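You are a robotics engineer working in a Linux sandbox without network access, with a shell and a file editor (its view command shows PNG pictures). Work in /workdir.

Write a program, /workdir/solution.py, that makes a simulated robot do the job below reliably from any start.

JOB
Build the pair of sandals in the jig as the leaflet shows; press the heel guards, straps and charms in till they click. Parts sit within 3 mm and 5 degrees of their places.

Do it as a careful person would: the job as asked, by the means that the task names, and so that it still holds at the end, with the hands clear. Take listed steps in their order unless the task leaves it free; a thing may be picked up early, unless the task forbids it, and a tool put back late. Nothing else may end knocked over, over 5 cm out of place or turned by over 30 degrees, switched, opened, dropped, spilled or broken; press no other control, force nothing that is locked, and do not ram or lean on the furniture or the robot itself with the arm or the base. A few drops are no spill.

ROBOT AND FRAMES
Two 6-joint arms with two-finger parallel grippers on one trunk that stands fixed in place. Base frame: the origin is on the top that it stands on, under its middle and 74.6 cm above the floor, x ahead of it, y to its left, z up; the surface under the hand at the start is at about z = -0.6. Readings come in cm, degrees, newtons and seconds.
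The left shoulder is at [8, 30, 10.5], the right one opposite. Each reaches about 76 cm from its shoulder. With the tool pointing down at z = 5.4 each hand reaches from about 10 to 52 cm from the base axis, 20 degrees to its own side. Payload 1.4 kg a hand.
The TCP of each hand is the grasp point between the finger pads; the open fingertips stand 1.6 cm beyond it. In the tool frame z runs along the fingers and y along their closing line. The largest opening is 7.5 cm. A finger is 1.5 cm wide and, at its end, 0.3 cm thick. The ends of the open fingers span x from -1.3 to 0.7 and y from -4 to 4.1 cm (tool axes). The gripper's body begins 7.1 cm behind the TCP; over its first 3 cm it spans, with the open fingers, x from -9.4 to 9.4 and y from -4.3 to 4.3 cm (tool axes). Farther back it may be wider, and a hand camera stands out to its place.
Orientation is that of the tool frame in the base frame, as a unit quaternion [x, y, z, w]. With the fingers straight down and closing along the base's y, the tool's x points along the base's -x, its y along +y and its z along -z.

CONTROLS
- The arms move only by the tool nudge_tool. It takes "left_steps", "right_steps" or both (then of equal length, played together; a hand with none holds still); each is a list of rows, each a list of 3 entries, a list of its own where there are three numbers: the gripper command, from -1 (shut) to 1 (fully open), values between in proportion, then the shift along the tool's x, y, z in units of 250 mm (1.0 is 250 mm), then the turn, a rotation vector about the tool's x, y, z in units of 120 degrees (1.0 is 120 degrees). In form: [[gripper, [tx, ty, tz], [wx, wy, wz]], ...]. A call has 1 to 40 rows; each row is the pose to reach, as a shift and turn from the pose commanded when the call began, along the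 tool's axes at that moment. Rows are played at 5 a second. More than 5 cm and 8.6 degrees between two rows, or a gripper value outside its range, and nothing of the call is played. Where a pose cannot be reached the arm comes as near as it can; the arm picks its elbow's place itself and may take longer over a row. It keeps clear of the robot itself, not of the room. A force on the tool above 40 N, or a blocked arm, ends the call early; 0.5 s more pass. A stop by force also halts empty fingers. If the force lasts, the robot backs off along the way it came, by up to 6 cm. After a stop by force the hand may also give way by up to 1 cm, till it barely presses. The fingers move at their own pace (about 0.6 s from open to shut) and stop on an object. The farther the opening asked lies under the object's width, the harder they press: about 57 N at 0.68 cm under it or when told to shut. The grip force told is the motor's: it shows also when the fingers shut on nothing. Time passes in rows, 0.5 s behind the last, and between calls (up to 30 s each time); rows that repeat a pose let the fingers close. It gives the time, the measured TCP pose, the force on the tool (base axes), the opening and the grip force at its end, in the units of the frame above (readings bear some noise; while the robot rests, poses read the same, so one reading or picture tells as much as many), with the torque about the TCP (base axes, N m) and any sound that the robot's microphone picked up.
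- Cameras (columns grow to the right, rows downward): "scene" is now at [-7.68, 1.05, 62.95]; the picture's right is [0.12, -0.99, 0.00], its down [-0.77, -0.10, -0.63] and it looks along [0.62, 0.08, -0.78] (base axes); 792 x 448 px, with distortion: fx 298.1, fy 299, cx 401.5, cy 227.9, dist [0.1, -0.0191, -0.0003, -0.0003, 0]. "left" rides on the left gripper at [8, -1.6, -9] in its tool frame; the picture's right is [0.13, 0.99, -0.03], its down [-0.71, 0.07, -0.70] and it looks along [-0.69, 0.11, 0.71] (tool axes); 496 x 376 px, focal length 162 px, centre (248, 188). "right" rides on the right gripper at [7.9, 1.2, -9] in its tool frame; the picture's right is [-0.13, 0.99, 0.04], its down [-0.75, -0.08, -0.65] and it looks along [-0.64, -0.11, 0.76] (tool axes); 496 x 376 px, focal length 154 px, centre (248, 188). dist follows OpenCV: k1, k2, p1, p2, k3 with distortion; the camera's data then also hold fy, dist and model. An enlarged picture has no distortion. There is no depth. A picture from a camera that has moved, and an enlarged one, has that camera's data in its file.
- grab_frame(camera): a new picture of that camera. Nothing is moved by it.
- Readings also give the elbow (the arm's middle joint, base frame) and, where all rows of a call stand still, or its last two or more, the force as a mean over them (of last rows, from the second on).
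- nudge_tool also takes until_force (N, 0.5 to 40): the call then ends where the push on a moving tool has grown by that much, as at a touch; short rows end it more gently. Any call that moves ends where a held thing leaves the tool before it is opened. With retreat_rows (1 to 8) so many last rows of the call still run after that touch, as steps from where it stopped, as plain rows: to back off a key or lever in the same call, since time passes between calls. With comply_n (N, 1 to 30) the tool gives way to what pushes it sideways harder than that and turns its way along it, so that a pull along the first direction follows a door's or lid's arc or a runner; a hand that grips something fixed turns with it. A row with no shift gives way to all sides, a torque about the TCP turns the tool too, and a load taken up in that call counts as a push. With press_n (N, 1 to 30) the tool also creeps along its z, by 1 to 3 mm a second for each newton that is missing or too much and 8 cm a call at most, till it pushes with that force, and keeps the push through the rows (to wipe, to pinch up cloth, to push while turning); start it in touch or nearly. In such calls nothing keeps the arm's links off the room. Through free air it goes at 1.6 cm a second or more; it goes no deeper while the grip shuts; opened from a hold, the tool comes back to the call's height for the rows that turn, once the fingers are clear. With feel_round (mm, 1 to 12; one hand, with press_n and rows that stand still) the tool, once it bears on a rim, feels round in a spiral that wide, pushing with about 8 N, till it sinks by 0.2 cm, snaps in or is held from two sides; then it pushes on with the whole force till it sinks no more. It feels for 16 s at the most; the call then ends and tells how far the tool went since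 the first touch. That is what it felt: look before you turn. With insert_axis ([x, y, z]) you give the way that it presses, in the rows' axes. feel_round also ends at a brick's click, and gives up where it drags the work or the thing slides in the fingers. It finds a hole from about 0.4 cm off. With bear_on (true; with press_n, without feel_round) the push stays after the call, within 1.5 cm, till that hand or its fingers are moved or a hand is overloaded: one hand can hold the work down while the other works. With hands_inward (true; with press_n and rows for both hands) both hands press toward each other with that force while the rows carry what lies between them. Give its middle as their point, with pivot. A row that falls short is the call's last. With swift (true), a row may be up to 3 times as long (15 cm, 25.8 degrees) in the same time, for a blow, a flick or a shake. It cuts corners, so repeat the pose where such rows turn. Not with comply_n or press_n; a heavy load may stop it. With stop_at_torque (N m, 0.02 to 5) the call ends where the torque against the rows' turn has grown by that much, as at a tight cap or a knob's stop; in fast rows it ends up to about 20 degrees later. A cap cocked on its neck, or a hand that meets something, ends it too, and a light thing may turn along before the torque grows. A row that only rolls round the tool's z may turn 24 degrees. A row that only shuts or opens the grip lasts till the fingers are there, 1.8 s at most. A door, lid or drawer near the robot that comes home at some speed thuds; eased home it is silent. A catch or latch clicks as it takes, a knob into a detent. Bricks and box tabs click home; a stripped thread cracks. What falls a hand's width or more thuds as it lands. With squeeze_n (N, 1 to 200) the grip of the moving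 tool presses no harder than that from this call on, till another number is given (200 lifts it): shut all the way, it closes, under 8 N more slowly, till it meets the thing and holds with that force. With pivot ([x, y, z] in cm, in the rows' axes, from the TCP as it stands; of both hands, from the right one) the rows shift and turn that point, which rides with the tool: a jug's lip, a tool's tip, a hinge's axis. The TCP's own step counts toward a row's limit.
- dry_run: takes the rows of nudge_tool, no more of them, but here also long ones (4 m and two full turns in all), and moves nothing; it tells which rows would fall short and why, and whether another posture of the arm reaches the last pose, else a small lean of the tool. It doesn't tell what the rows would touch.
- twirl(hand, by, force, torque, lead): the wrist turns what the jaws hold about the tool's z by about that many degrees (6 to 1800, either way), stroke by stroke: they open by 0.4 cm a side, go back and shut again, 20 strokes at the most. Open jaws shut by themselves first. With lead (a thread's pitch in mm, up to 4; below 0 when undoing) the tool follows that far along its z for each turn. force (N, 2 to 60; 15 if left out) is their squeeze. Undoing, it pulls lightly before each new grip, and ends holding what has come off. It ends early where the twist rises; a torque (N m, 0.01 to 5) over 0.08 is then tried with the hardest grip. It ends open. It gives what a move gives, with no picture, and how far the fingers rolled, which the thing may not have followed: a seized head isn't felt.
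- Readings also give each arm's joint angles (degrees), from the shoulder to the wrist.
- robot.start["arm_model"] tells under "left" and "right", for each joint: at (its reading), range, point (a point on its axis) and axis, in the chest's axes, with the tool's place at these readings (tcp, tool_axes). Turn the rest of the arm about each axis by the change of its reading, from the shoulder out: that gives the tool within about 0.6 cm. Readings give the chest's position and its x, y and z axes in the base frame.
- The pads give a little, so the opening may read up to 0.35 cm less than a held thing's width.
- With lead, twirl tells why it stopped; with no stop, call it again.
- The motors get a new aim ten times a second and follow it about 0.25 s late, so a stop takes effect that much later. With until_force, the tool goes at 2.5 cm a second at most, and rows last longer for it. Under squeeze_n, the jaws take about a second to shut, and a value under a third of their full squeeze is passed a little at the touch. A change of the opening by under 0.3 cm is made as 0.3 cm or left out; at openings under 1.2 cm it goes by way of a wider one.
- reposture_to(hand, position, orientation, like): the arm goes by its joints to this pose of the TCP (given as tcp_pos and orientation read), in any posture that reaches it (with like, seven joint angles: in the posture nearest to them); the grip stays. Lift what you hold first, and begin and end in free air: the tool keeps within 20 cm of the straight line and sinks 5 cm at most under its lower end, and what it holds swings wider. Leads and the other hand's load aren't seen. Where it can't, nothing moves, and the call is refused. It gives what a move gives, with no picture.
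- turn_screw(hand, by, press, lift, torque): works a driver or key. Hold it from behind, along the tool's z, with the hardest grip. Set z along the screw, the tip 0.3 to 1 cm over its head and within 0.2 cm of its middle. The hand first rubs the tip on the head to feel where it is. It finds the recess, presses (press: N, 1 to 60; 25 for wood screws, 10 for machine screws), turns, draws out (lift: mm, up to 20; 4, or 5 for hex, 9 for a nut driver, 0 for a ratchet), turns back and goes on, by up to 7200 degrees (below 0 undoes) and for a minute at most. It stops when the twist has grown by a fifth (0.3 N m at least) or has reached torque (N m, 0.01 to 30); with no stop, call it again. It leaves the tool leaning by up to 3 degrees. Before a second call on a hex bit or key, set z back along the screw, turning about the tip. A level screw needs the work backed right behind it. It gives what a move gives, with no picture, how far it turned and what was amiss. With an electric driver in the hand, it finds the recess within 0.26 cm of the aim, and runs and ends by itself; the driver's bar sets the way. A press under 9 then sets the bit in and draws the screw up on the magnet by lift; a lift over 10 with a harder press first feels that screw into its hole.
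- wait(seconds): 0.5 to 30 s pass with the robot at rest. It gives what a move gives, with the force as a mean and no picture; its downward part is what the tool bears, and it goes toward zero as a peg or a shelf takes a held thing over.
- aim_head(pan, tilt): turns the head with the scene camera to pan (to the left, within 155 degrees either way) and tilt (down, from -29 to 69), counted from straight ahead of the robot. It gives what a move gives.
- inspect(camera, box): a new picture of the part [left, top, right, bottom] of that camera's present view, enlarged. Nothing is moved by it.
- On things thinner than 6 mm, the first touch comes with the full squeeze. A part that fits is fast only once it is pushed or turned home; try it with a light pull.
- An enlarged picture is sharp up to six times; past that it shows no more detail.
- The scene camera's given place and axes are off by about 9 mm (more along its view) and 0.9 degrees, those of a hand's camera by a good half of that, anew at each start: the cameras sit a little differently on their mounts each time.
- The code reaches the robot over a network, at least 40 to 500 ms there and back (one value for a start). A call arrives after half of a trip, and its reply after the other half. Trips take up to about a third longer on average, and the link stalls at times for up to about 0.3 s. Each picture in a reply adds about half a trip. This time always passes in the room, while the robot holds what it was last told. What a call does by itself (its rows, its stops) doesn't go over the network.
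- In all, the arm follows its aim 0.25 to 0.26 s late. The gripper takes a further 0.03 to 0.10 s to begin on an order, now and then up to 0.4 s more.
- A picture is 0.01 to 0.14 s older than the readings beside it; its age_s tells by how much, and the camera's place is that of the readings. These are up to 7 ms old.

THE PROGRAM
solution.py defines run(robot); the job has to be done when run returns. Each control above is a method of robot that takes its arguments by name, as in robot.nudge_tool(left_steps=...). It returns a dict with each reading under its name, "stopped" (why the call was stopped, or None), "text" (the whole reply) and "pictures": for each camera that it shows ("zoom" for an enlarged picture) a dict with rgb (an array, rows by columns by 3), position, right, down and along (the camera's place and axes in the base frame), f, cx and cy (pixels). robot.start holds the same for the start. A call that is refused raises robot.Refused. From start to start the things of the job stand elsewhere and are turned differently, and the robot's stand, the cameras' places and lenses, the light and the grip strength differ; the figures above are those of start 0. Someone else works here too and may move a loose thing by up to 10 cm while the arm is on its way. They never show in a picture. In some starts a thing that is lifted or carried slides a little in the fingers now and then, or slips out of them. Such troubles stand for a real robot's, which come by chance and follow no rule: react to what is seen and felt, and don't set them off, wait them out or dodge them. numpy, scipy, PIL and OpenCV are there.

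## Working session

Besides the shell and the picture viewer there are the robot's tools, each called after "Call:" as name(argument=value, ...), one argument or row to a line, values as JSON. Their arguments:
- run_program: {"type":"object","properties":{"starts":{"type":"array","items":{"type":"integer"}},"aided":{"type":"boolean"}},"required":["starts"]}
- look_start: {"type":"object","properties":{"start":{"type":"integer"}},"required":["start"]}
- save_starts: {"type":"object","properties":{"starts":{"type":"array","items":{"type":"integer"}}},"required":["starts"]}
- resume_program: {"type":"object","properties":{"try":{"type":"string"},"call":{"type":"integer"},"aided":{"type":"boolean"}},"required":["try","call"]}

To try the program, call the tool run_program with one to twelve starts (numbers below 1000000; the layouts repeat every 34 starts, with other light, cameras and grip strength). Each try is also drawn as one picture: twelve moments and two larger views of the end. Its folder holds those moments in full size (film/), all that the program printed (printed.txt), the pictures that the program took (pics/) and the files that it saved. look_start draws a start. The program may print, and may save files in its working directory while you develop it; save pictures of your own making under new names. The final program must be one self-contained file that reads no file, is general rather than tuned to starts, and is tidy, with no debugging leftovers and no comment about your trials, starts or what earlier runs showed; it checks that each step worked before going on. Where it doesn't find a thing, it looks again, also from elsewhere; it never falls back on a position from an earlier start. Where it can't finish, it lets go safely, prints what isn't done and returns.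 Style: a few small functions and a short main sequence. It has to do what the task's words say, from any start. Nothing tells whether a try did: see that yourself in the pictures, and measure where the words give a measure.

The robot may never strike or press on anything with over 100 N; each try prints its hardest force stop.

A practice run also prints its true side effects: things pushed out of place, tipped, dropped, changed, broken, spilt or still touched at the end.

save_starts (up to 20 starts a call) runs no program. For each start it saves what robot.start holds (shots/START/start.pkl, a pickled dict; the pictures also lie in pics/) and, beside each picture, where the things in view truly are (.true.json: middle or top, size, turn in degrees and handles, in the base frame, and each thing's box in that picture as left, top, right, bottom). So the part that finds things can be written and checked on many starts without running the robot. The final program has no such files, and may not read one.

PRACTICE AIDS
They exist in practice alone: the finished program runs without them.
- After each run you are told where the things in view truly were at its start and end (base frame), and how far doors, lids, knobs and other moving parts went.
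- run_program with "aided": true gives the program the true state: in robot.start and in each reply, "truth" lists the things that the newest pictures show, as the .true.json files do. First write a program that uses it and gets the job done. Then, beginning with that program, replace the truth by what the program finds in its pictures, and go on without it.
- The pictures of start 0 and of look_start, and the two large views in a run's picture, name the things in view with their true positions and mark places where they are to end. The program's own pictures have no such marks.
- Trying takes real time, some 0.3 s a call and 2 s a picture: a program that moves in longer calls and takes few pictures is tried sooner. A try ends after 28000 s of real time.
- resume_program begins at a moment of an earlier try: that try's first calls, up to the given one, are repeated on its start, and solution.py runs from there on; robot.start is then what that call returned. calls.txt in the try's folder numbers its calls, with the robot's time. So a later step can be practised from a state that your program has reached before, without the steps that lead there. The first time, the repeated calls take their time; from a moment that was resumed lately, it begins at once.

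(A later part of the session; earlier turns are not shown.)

View /workdir/v/a.png

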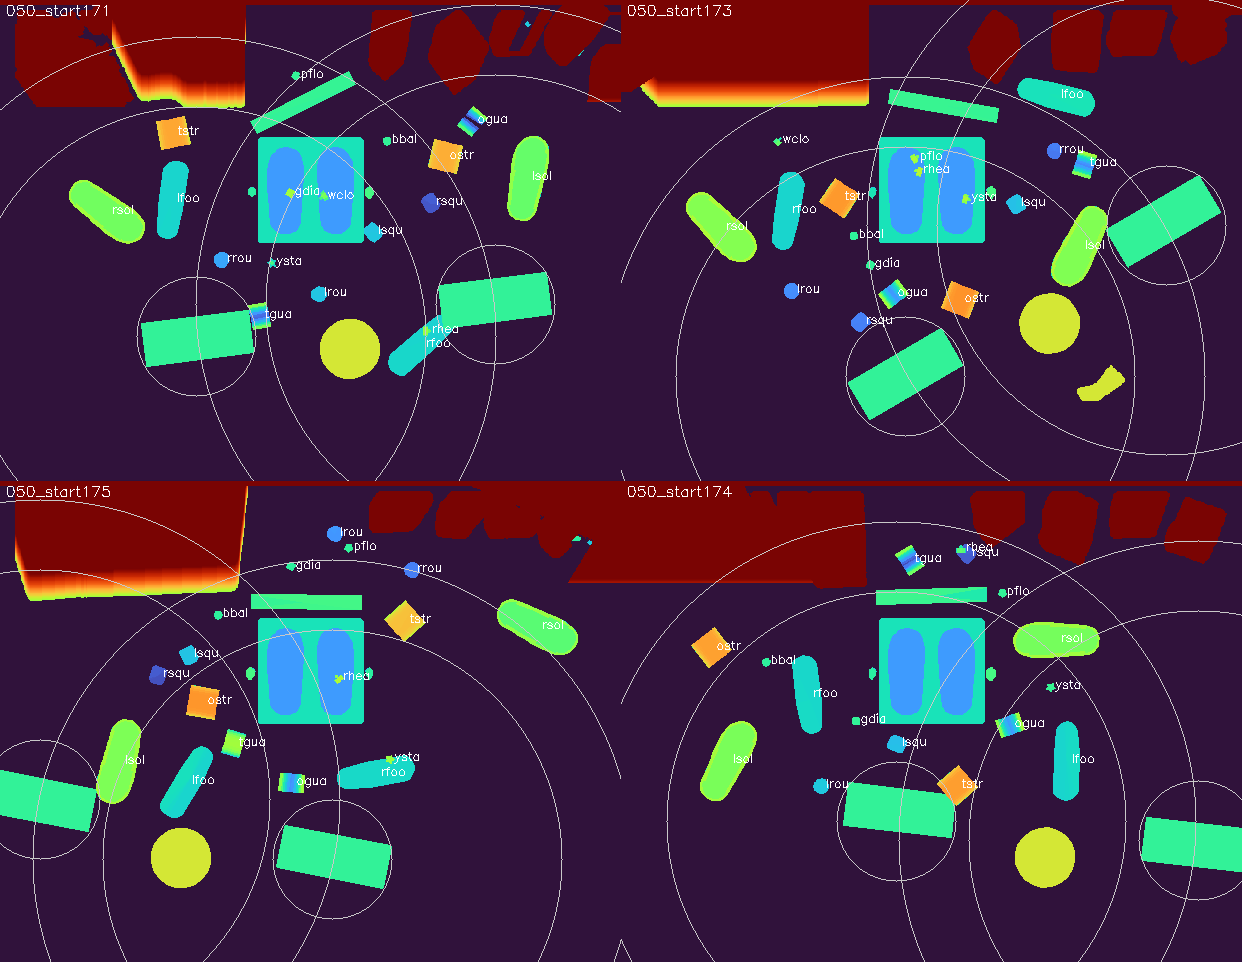

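```bash
cd /workdir && ls && wc -l src/*.py && cat src/1_*.py src/1z*.py src/2_*.py
```

```text
B
K
L
R
S
__pycache__
build.sh
bundle.py
calibs.pkl
charmposes.pkl
ckmap.py
dev.py
devrun.py
e.py
e1.py
guardposes.pkl
jigfit.pkl
jigfit2.pkl
kin.py
layouts
lib.py
mem.txt
models.py
mont.py
o1
o2
old
old_collect.py
outlines.pkl
pics
runs
sandals.py
shots
snaps.py
solution.py
src
src_046
src_047
src_048
src_049
start0
sub.py
t1.py
t10.py
t11.py
t12.py
t13.py
t14.py
t15.py
t16.py
t17.py
t18.py
t19.py
t2.py
t20.py
t21.py
t22.py
t23.py
t24.py
t25.py
t26.py
t27.py
t28.py
t29.py
t3.py
t30.py
t31.py
t32.py
t33.py
t34.py
t35.py
t36.py
t37.py
t38.py
t39.py
t4.py
t40.py
t41.py
t42.py
t43.py
t44.py
t45.py
t46.py
t47.py
t48.py
t49.py
t5.py
t50.py
t51.py
t52.py
t53.py
t54.py
t55.py
t56.py
t6.py
t60.py
t61.py
t62.py
t63.py
t64.py
t65.py
t66.py
t67.py
t7.py
t8.py
t9.py
v
vis.py
   190 src/1_geometry.py
    15 src/1z_dev.py
   201 src/2_parts.py
   211 src/3_vision.py
   263 src/4_arm.py
   222 src/5_survey.py
   168 src/6_moves.py
   276 src/7_bench.py
   277 src/8_grasps.py
   481 src/9_skills.py
  2304 total
"""Builds the pair of sandals in the jig.

All poses are 4 x 4 matrices (cm, degrees) in the jig's frame: the origin is on the table under the
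jig's middle, x points to the right foot, y to the toes and z up. Parts are found by matching
their outlines in the pictures, and both arms are calibrated by looking at the jig.
"""
import contextlib
import copy
import itertools
from collections import Counter, namedtuple

import cv2
import numpy as np
from scipy import fft, ndimage
from scipy.interpolate import CubicSpline
from scipy.optimize import least_squares
from scipy.spatial import ConvexHull
from scipy.spatial.transform import Rotation

cv2.setNumThreads(1)
RANDOM = np.random.default_rng(0)
norm = np.linalg.norm


class Trouble(Exception):
    """A step that did not work out."""


MISHAPS = Trouble, ValueError, LookupError, TypeError, cv2.error


# ------------------------------------------------------------------ poses

def turn(axis, angle):
    """Turn(s) about 'x', 'y' or 'z'."""
    angle = np.radians(angle)
    i, j = {'x': (1, 2), 'y': (2, 0), 'z': (0, 1)}[axis]
    T = np.zeros(np.shape(angle) + (4, 4)) + np.eye(4)
    T[..., i, i] = T[..., j, j] = np.cos(angle)
    T[..., j, i] = np.sin(angle)
    T[..., i, j] = -T[..., j, i]
    return T


def pose(p=(0, 0, 0), R=np.eye(3)):
    T = np.zeros(np.broadcast_shapes(np.shape(p)[:-1], R.shape[:-2]) + (4, 4)) + np.eye(4)
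    T[..., :3, :3], T[..., :3, 3] = R[..., :3, :3], p
    return T


def lift(height):
    return pose((0, 0, height))


def spin(vector):
    return Rotation.from_rotvec(vector, degrees=True).as_matrix()


def angles(T):
    return Rotation.from_matrix(T[..., :3, :3]).as_rotvec(degrees=True)


def inv(T):
    R = np.swapaxes(T[..., :3, :3], -1, -2)
    return pose(-(R @ T[..., :3, 3:])[..., 0], R)


def move(T, points):
    """Points as the pose(s) place them."""
    turned = np.asarray(points, float) @ np.swapaxes(T[..., :3, :3], -1, -2)
    return turned + (T[..., None, :3, 3] if np.ndim(points) > 1 else T[..., :3, 3])


def gap(A, B):
    """Shift and turn, along the world's axes, that lead from A to B."""
    return np.concatenate([B[..., :3, 3] - A[..., :3, 3], angles(B @ inv(A))], -1)


def nudged(T, step):
    return pose(T[:3, 3] + step[:3], spin(step[3:]) @ T[:3, :3])


def unit(v):
    return v / (norm(v, axis=-1, keepdims=True) + 1e-12)


def tilt(T):
    return np.degrees(np.arccos(np.clip(T[..., 2, 2], -1, 1)))


def righted(down):
    """The least turn that makes this direction point down."""
    axis = np.cross(down, (0, 0, -1.)) + (1e-9, 0, 0)
    return pose(R=spin(unit(axis) * np.degrees(np.arccos(np.clip(-down[2], -1, 1)))))


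def heading(T):
    return np.degrees(np.arctan2(T[1, 0] - T[0, 1], T[0, 0] + T[1, 1]))


# ------------------------------------------------------------------ outlines and solids

def arc(radius, first, last, count, centre=(0, 0)):
    a = np.radians(np.linspace(first, last, count))
    return np.c_[np.cos(a), np.sin(a)] * radius + centre


def circle(radius, count=20, centre=(0, 0)):
    return arc(radius, 0, 360, count + 1, centre)[:-1]


def rounded(width, length, radius, count=4):
    corners = np.array([(1, 1), (-1, 1), (-1, -1), (1, -1)]) * (width / 2 - radius, length / 2 - radius)
    return np.vstack([arc(radius, 90 * k, 90 * k + 90, count, c) for k, c in enumerate(corners)])


def smooth(outline, count):
    closed = np.vstack([outline, outline[:1]])
    spline = CubicSpline(np.arange(len(closed)), closed, bc_type='periodic')
    return spline(np.arange(count) * len(outline) / count)


def grow(outline, by):
    along = unit(np.roll(outline, -1, 0) - outline)
    both = along + np.roll(along, 1, 0)
    return outline + both[:, ::-1] * (1, -1) * 2 * by / (both * both).sum(1, keepdims=True)


def mirror(outline):
    return np.asarray(outline)[::-1] * (-1, 1)


def ring(outline, z):
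    return np.c_[outline, np.full(len(outline), float(z))]


def skin(*rings):
    """Triangles that join these rings."""
    a = np.array(rings, float)
    b = np.roll(a, -1, 1)
    tri = np.concatenate([np.stack(c, 2).reshape(-1, 3, 3) for c in ((a[:-1], b[:-1], b[1:]), (a[:-1], b[1:], a[1:]))])
    return tri[norm(np.cross(tri[:, 1] - tri[:, 0], tri[:, 2] - tri[:, 0]), axis=1) > 1e-9]


def loft(*rings):
    """Triangles of the closed solid through these rings."""
    first, last = (np.zeros_like(r) + np.mean(r, 0) for r in (rings[0], rings[-1]))
    tri = skin(first, *rings, last)
    return tri if np.linalg.det(tri).sum() > 0 else tri[:, ::-1]


def prism(outline, bottom, top):
    return loft(ring(outline, bottom), ring(outline, top))


def cavity(outline, bottom, top):
    return skin(ring(grow(outline, .01), top), ring(outline, top), ring(outline, bottom), ring(grow(outline, -.01), bottom))


class Mesh:
    """A shape's triangles, with samples along its edges: place, direction and the two faces' normals."""

    def __init__(self, solids, step, shown=None, floors=(), like=None):
        self.tri, self.step, self.floors = np.concatenate(solids), step, floors
        normals = unit(np.cross(self.tri[:, 1] - self.tri[:, 0], self.tri[:, 2] - self.tri[:, 0]))
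        a, b = self.tri.reshape(-1, 3), np.roll(self.tri, -1, 1).reshape(-1, 3)
        index = {(tuple(p), tuple(q)): i for i, (p, q) in enumerate(zip(a.round(5), b.round(5)))}
        pairs = np.array([(i, index[q, p]) for (p, q), i in index.items() if index.get((q, p), -1) > i])
        pairs = pairs[(normals[pairs[:, 0] // 3] * normals[pairs[:, 1] // 3]).sum(1) < .9999]
        self.pair = pairs = like.pair if like else pairs  # DEV
        start, span = a[pairs[:, 0]], (b - a)[pairs[:, 0]]
        counts = np.maximum(1, np.round(norm(span, axis=1) / step)).astype(int)
        self.count = counts = like.count if like else counts  # DEV
        i = np.repeat(np.arange(len(pairs)), counts)
        self.points = start[i] + span[i] * np.concatenate([(np.arange(n) + .5) / n for n in counts])[:, None]
        self.along, self.face1, self.face2 = unit(span)[i], normals[pairs[i, 0] // 3], normals[pairs[i, 1] // 3]
        self.weight = np.minimum(1, (norm(span, axis=1) / counts)[i] / step) * (shown(self.points) if shown else 1)
        self.sharp = (self.face1 * self.face2).sum(1) < .72
        self.convex = (np.cross(self.face1, self.face2) * self.along).sum(1) > 0
        corners = np.unique(a.round(4), axis=0)
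        self.hull = corners[ConvexHull(corners).vertices]
        self.middle = (corners.min(0) + corners.max(0)) / 2
        self.centre_of_mass = np.average(self.tri.sum(1) / 4, 0, np.linalg.det(self.tri))
        self.size = 2 * norm(corners - self.middle, axis=1).max()

    def squashed(self, grasp, share):
        """The shape as it looks when the fingers press it to this share of its width."""
        mesh, axis = copy.copy(self), grasp[:3, 1]
        mesh.points, mesh.tri = (p + (share - 1) * ((p - grasp[:3, 3]) @ axis)[..., None] * axis for p in (self.points, self.tri))
        return mesh
NOTE, LAST, COUNT = [''], [None, None], [0, 0, 0.]  # DEV
def log(*a):  # DEV
    np.set_printoptions(precision=2, suppress=True, linewidth=250)  # DEV
    with open('log.txt', 'a') as f: print('%d %.0fs' % (COUNT[1], COUNT[2]), *[round(float(x), 2) if isinstance(x, (float, np.floating)) else x for x in a], file=f)  # DEV
def snap(view, thing, T, blockers=None, squash=None):  # DEV
    import pickle, os  # DEV
    os.makedirs('snaps', exist_ok=True); COUNT[0] += 1; v = copy.copy(view); v.blurs = {}; v.rgb = cv2.imencode('.png', view.rgb)[1]  # DEV
    pickle.dump(dict(view=v, name=thing.name, guess=thing.T, squash=squash, T=T, blockers=None if blockers is None else blockers.astype('f'), tool=LAST[1].tool, width=LAST[1].width, truth=LAST[0].get('truth')), open('snaps/%04d.pkl' % COUNT[1], 'wb'))  # DEV
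def snap_plan(bench, view):  # DEV
    import pickle  # DEV
    im = np.ascontiguousarray(np.clip(from_above(view, PLAN, .6)[0] / view.white * 170, 0, 255).astype('uint8')[..., ::-1]); u = Room.chart.lookup(bench.clutter, PLAN.points())  # DEV
    im[u > 0] = im[u > 0] * .6 + np.where(u[u > 0, None] > 8, (0, 60, 100), (100, 0, 100))  # DEV
    for p in bench.things(): cv2.polylines(im, [PLAN.cells(p.outline).round().astype('int32')], 1, (255, 255, 0))  # DEV
    cv2.imwrite('plan%04d.png' % COUNT[1], im[::-1]); v = copy.copy(view); v.blurs = {}; v.rgb = cv2.imencode('.jpg', view.rgb, [1, 97])[1]  # DEV
    pickle.dump(dict(view=v, q=[a.q for a in bench.arms], stand=bench.stand, T={p.name: p.T for p in bench.things()}), open('plan%04d.pkl' % COUNT[1], 'wb'))  # DEV


# ------------------------------------------------------------------ the jig and the parts (right foot)

JIG_TOP, POCKET_FLOOR, SOLE_HEIGHT = .98, .37, 2.09
POCKET = smooth(np.array([
    (-.2, -8.65), (1.45, -8.4), (2.75, -7.12), (3.12, -5.05), (3.35, -2.03), (3.58, .98), (3.6, 4.01), (3.01, 6.46),
    (1.53, 8.13), (-.4, 8.58), (-2.18, 7.96), (-3.24, 6.32), (-3.55, 3.97), (-3.48, 1.01), (-3.26, -1.99),
    (-3.06, -5), (-2.75, -6.99), (-1.76, -8.24)]), 54)
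SOLE, HEEL, ROUND_AT, SQUARE_AT = grow(POCKET, -.11), (0, -5.65), (0, -5.42), (0, 3.18)
RECESS_DEPTH, WELL_DEPTH = .5, 1.29
TOE = np.array([(2.53, 6.1), (2.13, 6.81), (1.53, 7.43), (.815, 7.84), (-.1, 8.02), (-1.05, 7.9), (-1.88, 7.48), (-2.53, 6.63)])
STRAP_SLOT = np.array([(2.53, 1.33), (2.93, 1.33), (2.93, 5.43), (2.53, 5.43)])
GUARD_SLOT = np.vstack([arc(2.52, 186.7, 353.3, 11, HEEL), arc(2.15, 352.2, 187.8, 11, HEEL)])
FLANK = np.vstack([GUARD_SLOT[11], (2.53, -1.45), STRAP_SLOT])
RECESS = np.vstack([FLANK, TOE, mirror(FLANK), GUARD_SLOT[:11]])
BED = grow(np.vstack([FLANK[1], TOE, FLANK[1] * (-1, 1), GUARD_SLOT[:10:-1]]), -.075)
LETTERS = {'left': [(-.36, -6.15), (.4, -6.15), (.4, -5.86), (0, -5.86), (0, -4.22), (-.36, -4.22)],
           'right': [(-.45, -6.15), (-.1, -6.15), (-.1, -5.3), (.1, -5.3), (.1, -6.15), (.47, -6.15), (.47, -4.4), (.3, -4.22), (-.45, -4.22)]}
PLATE, BOLTS = rounded(21, 21, .5), np.array([(-11.65, 0, 0), (11.65, 0, 0)])
POCKETS = POCKET + (5, 0), mirror(POCKET + (5, 0))
JIG = Mesh([prism(PLATE, POCKET_FLOOR, JIG_TOP), prism(PLATE, 0, POCKET_FLOOR - .001),
            *(cavity(o, POCKET_FLOOR, JIG_TOP) for o in POCKETS)], .5, lambda p: abs(p[:, 2] - POCKET_FLOOR + .001) > 1e-4)
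BED_HEIGHT, CUSHION_HEIGHT, GUARD_HEIGHT, STRAP_HEIGHT, RACK_HEIGHT, HEAD, PEG = .85, .7, 3.56, 4.56, 1.29, .8, .6
ROUND, SQUARE = circle(1.484, 24), rounded(3.37, 2.97, .78)
RACK_HOLES = [(3.6 * k - 9, 0) for k in range(6)]


def sole_mesh(flip):
    def shown(points):
        on_floor = [cv2.pointPolygonTest(flip(BED).astype('f'), point[:2], True) > -.2 for point in points]
        return (abs(points[:, 2] + WELL_DEPTH + .001) > 1e-4) & (on_floor | (abs(points[:, 2] + RECESS_DEPTH) > 1e-4))
    wells = [cavity(o, -WELL_DEPTH, -RECESS_DEPTH) for o in (circle(1.555, 20, ROUND_AT), rounded(3.49, 3.12, .86) + SQUARE_AT)]
    slots = [cavity(grow(o, -.002), -WELL_DEPTH - .001, -RECESS_DEPTH) for o in (STRAP_SLOT, mirror(STRAP_SLOT), GUARD_SLOT)]
    layers = [prism(flip(SOLE), -WELL_DEPTH, 0), prism(flip(SOLE), -SOLE_HEIGHT, -WELL_DEPTH - .001)]
    return Mesh([*layers, cavity(flip(RECESS), -RECESS_DEPTH, 0), *wells, *slots], .25, shown, [ring(flip(RECESS), -RECESS_DEPTH)])


def footbed_mesh(flip, letter):
    return Mesh([prism(flip(BED), 0, BED_HEIGHT), cavity(np.array(letter), BED_HEIGHT - .005, BED_HEIGHT)], .25)


def guard_mesh():
    section = np.array([(2.215, GUARD_HEIGHT), (2.485, GUARD_HEIGHT), (2.485, 0), (2.215, 0)])
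    return Mesh([loft(*[np.c_[np.outer(section[:, 0], way), section[:, 1]] for way in arc(1, 190.2, 349.8, 13)])], .15)


def strap_mesh():
    ways = np.vstack([(1, 0), arc(1, 0, 90, 7)])
    half = np.vstack([(2.92, 1.24), ways[1:] * (2, 1.96) + (.92, STRAP_HEIGHT - 1.96)])
    outer = np.vstack([half, mirror(half)])
    inner = outer - .36 * np.vstack([ways, mirror(ways)])
    band = loft(*[np.array([(o[0], -2.8, o[1]), (o[0], 2.8, o[1]), (i[0], 2.8, i[1]), (i[0], -2.8, i[1])]) for o, i in zip(outer, inner)])
    tabs = [prism(rounded(.33, 3.98, .01, 2) + (x, .4), 0, 1.241) for x in (-2.735, 2.735)]
    holes = [cavity(circle(.265, 12, (0, y)), STRAP_HEIGHT - .005, STRAP_HEIGHT) for y in (-1.9, 0, 1.9)]
    return Mesh([band, *tabs, *holes], .2, lambda p: abs(p[:, 2] - 1.241) > 1e-4)


def rack_mesh():
    holes = [cavity(circle(.255, 12, at), RACK_HEIGHT - .005, RACK_HEIGHT) for at in RACK_HOLES]
    return Mesh([prism(rounded(21.94, 2.8, .03, 2), 0, RACK_HEIGHT), *holes], .2)


def charm_mesh(outline):
    peg = loft(ring(circle(.138, 12), -PEG), ring(circle(.24, 12), .19 - PEG), ring(circle(.24, 12), .001))
    return Mesh([prism(outline, 0, HEAD), peg], .08, lambda p: abs(p[:, 2] - .001) > 1e-4)


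def both_halves(half):
    """A closed outline from its right half, which runs from the heel end to the toe end."""
    return np.vstack([half, mirror(half[1:-1])])


def five_times(half):
    """A five-fold outline from half a sector, which runs from a notch to the point at the toe end."""
    sector = np.vstack([half, mirror(half[1:-1])])
    return np.vstack([sector @ turn('z', 72 * k)[:2, :2].T for k in range(5)])


CHARMS = {
    'cloud': both_halves(np.array([(0, -.49), (.621, -.49), (.81, -.396), (.896, -.195), (.898, -.02), (.697, .195), (.487, .226),
                                   (.435, .454), (.221, .616), (0, .659)])),
    'ball': circle(.78, 24),
    'star': five_times(np.array([(.309, .425), (.077, .842), (0, .878)])),
    'diamond': rounded(1.37, 1.37, .195, 3) @ turn('z', 45)[:2, :2],
    'heart': both_halves(np.array([(0, -.773), (.086, -.69), (.742, .021), (.819, .256), (.745, .524), (.52, .7), (.226, .703), (0, .531)])),
    'flower': five_times(np.array([(.323, .446), (.293, .632), (.169, .764), (0, .815)]))}


def stable_rests(mesh, symmetry):
    """Directions, in a shape's own frame, that may point down while it lies at rest."""
    planes = ConvexHull(mesh.hull).equations
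    normals, depths = planes[:, :3], -planes @ (*mesh.centre_of_mass, 1)
    feet = mesh.centre_of_mass + normals * depths[:, None]
    stable = ((feet @ normals.T + planes[:, 3]).max(1) < .02) & (depths < 2.2 * depths.min() + .1)
    rests = []
    for normal in normals[stable][np.argsort(depths[stable])]:
        if all((symmetry[:, :3, :3] @ normal @ rest).max() < .9 for rest in rests):
            rests.append(normal)
    return rests


def steadiness(mesh, rest):
    """By how many degrees a shape can be tipped before it falls off this rest."""
    points = move(righted(rest), mesh.hull - mesh.centre_of_mass)
    foot = points[points[:, 2] < points[:, 2].min() + .003 * mesh.size]
    return np.degrees(np.arctan2((foot[:, :2] @ circle(1).T).max(0).min(), -foot[0, 2]))


def orientations(rests, symmetry, step):
    """Turns that lay a shape on each of these rests at all headings, leaving out look-alikes."""
    turns = []
    for rest in rests:
        alike = (symmetry[:, :3, :3] @ rest @ rest > .999).sum()
        turns += list(turn('z', np.arange(0, 360 / alike, step)) @ righted(rest))
    return np.array(turns)


def folds(count):
    return turn('z', np.arange(count) * 360 / count)


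class Part:
    """A thing on the table. Its place is `seat` in the frame of its `host`, which it enters by `entry` cm."""

    def __init__(self, name, kind, mesh, colour, symmetry=folds(1), host=None, seat=None, entry=0., outlines=None):
        self.name, self.kind, self.mesh, self.colour, self.symmetry = name, kind, mesh, colour, symmetry
        self.host, self.seat, self.entry, self.outlines = host, seat, entry, outlines
        self.rests = stable_rests(mesh, symmetry) if kind in ('guard', 'strap', 'charm') else [np.array([0, 0, -1.])]
        self.T, self.presses = None, 0
        self.last_places, self.wrong_places, self.hints, self.searches, self.sights, self.failed_holds = [], [], [], [], [], []
        self.placed = self.clicked = self.confirmed = self.seen_closely = self.carried = self.turned_over = False

    @property
    def middle(self):
        return move(self.T, self.mesh.middle)

    @property
    def seats(self):
        """Its place as it may be turned there, all looking alike."""
        return self.host.T @ self.seat @ self.symmetry

    @property
    def outline(self):
        """The ground that it covers."""
        return cv2.convexHull(move(self.T, self.mesh.hull)[:, :2].astype('f'))[:, 0]

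    def distance_to(self, points):
        """From the ground that it covers to the nearest of the points; below 0 for one inside."""
        outline = self.outline
        return -max(cv2.pointPolygonTest(outline, (float(p[0]), float(p[1])), True) for p in points)

    def may_be_at(self, point):
        """False where it was looked for in vain, and for a white part at the jig's bolts, which look much like it."""
        return all(norm((point - at)[:2]) > 1.5 for at in self.wrong_places + list(BOLTS) * (self.colour == 'white' and not self.carried))

    def follow_hint(self, least):
        """Supposes that it lies where something looked most like it."""
        score, spot = max((hint for hint in self.hints if self.may_be_at(hint[1])), key=lambda hint: hint[0], default=(0, None))
        if score > least and self.mesh.size < 5:
            self.T = self.poses_at(spot + (0, 0, .6), 360)[0]

    def lose(self):
        (self.last_places if self.confirmed else self.wrong_places).append(self.middle * (1, 1, 0))
        self.last_places = self.last_places or self.wrong_places[:1]
        self.T, self.wrong_places, self.confirmed, self.seen_closely = None, self.wrong_places * (not self.confirmed), False, False

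    def look_alike(self, T, like):
        """Of the poses that look the same as T, the one that is turned least from `like`."""
        return T @ self.symmetry[norm(angles(inv(like) @ T @ self.symmetry), axis=1).argmin()]

    def poses_at(self, point, step, rests=None):
        """All the ways it may lie with its middle at the point."""
        return pose(point) @ orientations(rests or self.rests, self.symmetry, step) @ pose(-self.mesh.middle)


def make_parts():
    """The rack, and the parts in the order of the leaflet."""
    jig = Part('jig', 'jig', JIG, 'dark')
    jig.T, jig.placed = np.eye(4), True
    feet = [('left', mirror, -5, 'orange', [('cloud', 'white', 1), ('ball', 'blue', 24), ('star', 'yellow', 5)]),
            ('right', np.array, 5, 'teal', [('diamond', 'green', 4), ('heart', 'red', 1), ('flower', 'purple', 5)])]
    either_end = np.array([np.eye(4), lift(GUARD_HEIGHT) @ turn('y', 180)])
    either_face = np.array([np.eye(4), lift(CUSHION_HEIGHT) @ turn('y', 180)])
    parts = []
    for foot, flip, x, colour, charms in feet:
        sole = Part(foot + ' sole', 'sole', sole_mesh(flip), 'white', folds(1), jig, pose((x, 0, POCKET_FLOOR + SOLE_HEIGHT)), .6,
                    [flip(SOLE), flip(RECESS)])
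        strap = Part(colour + ' strap', 'strap', strap_mesh(), colour, folds(1), sole, pose((0, 2.98, -1.24)), 1.24)
        parts += [sole, strap,
                  Part(colour + ' heel guard', 'guard', guard_mesh(), colour, either_end, sole, pose((0, -5.63, -1.26)), 1.26),
                  Part(foot + ' footbed', 'footbed', footbed_mesh(flip, LETTERS[foot]), 'cream', folds(1), sole, lift(-RECESS_DEPTH),
                       RECESS_DEPTH, [flip(BED)])]
        for name, outline, shade, count, at in ('round', ROUND, 'blue', 24, ROUND_AT), ('square', SQUARE, 'pink', 2, SQUARE_AT):
            parts.append(Part('%s %s cushion' % (foot, name), 'cushion', Mesh([prism(outline, 0, CUSHION_HEIGHT)], .12), shade,
                              (folds(count)[:, None] @ either_face).reshape(-1, 4, 4), sole, pose((*at, .05 - WELL_DEPTH)), .75))
        for y, (name, shade, count) in zip((-1.9, 0, 1.9), charms):
            parts.append(Part('%s %s charm' % (shade, name), 'charm', charm_mesh(CHARMS[name]), shade, folds(count), strap,
                              pose((0, y, STRAP_HEIGHT)), PEG))
    parts.sort(key=lambda part: ('sole', 'cushion', 'footbed', 'guard', 'strap', 'charm').index(part.kind))
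    return Part('rack', 'rack', rack_mesh(), 'dark', folds(2)), parts
```

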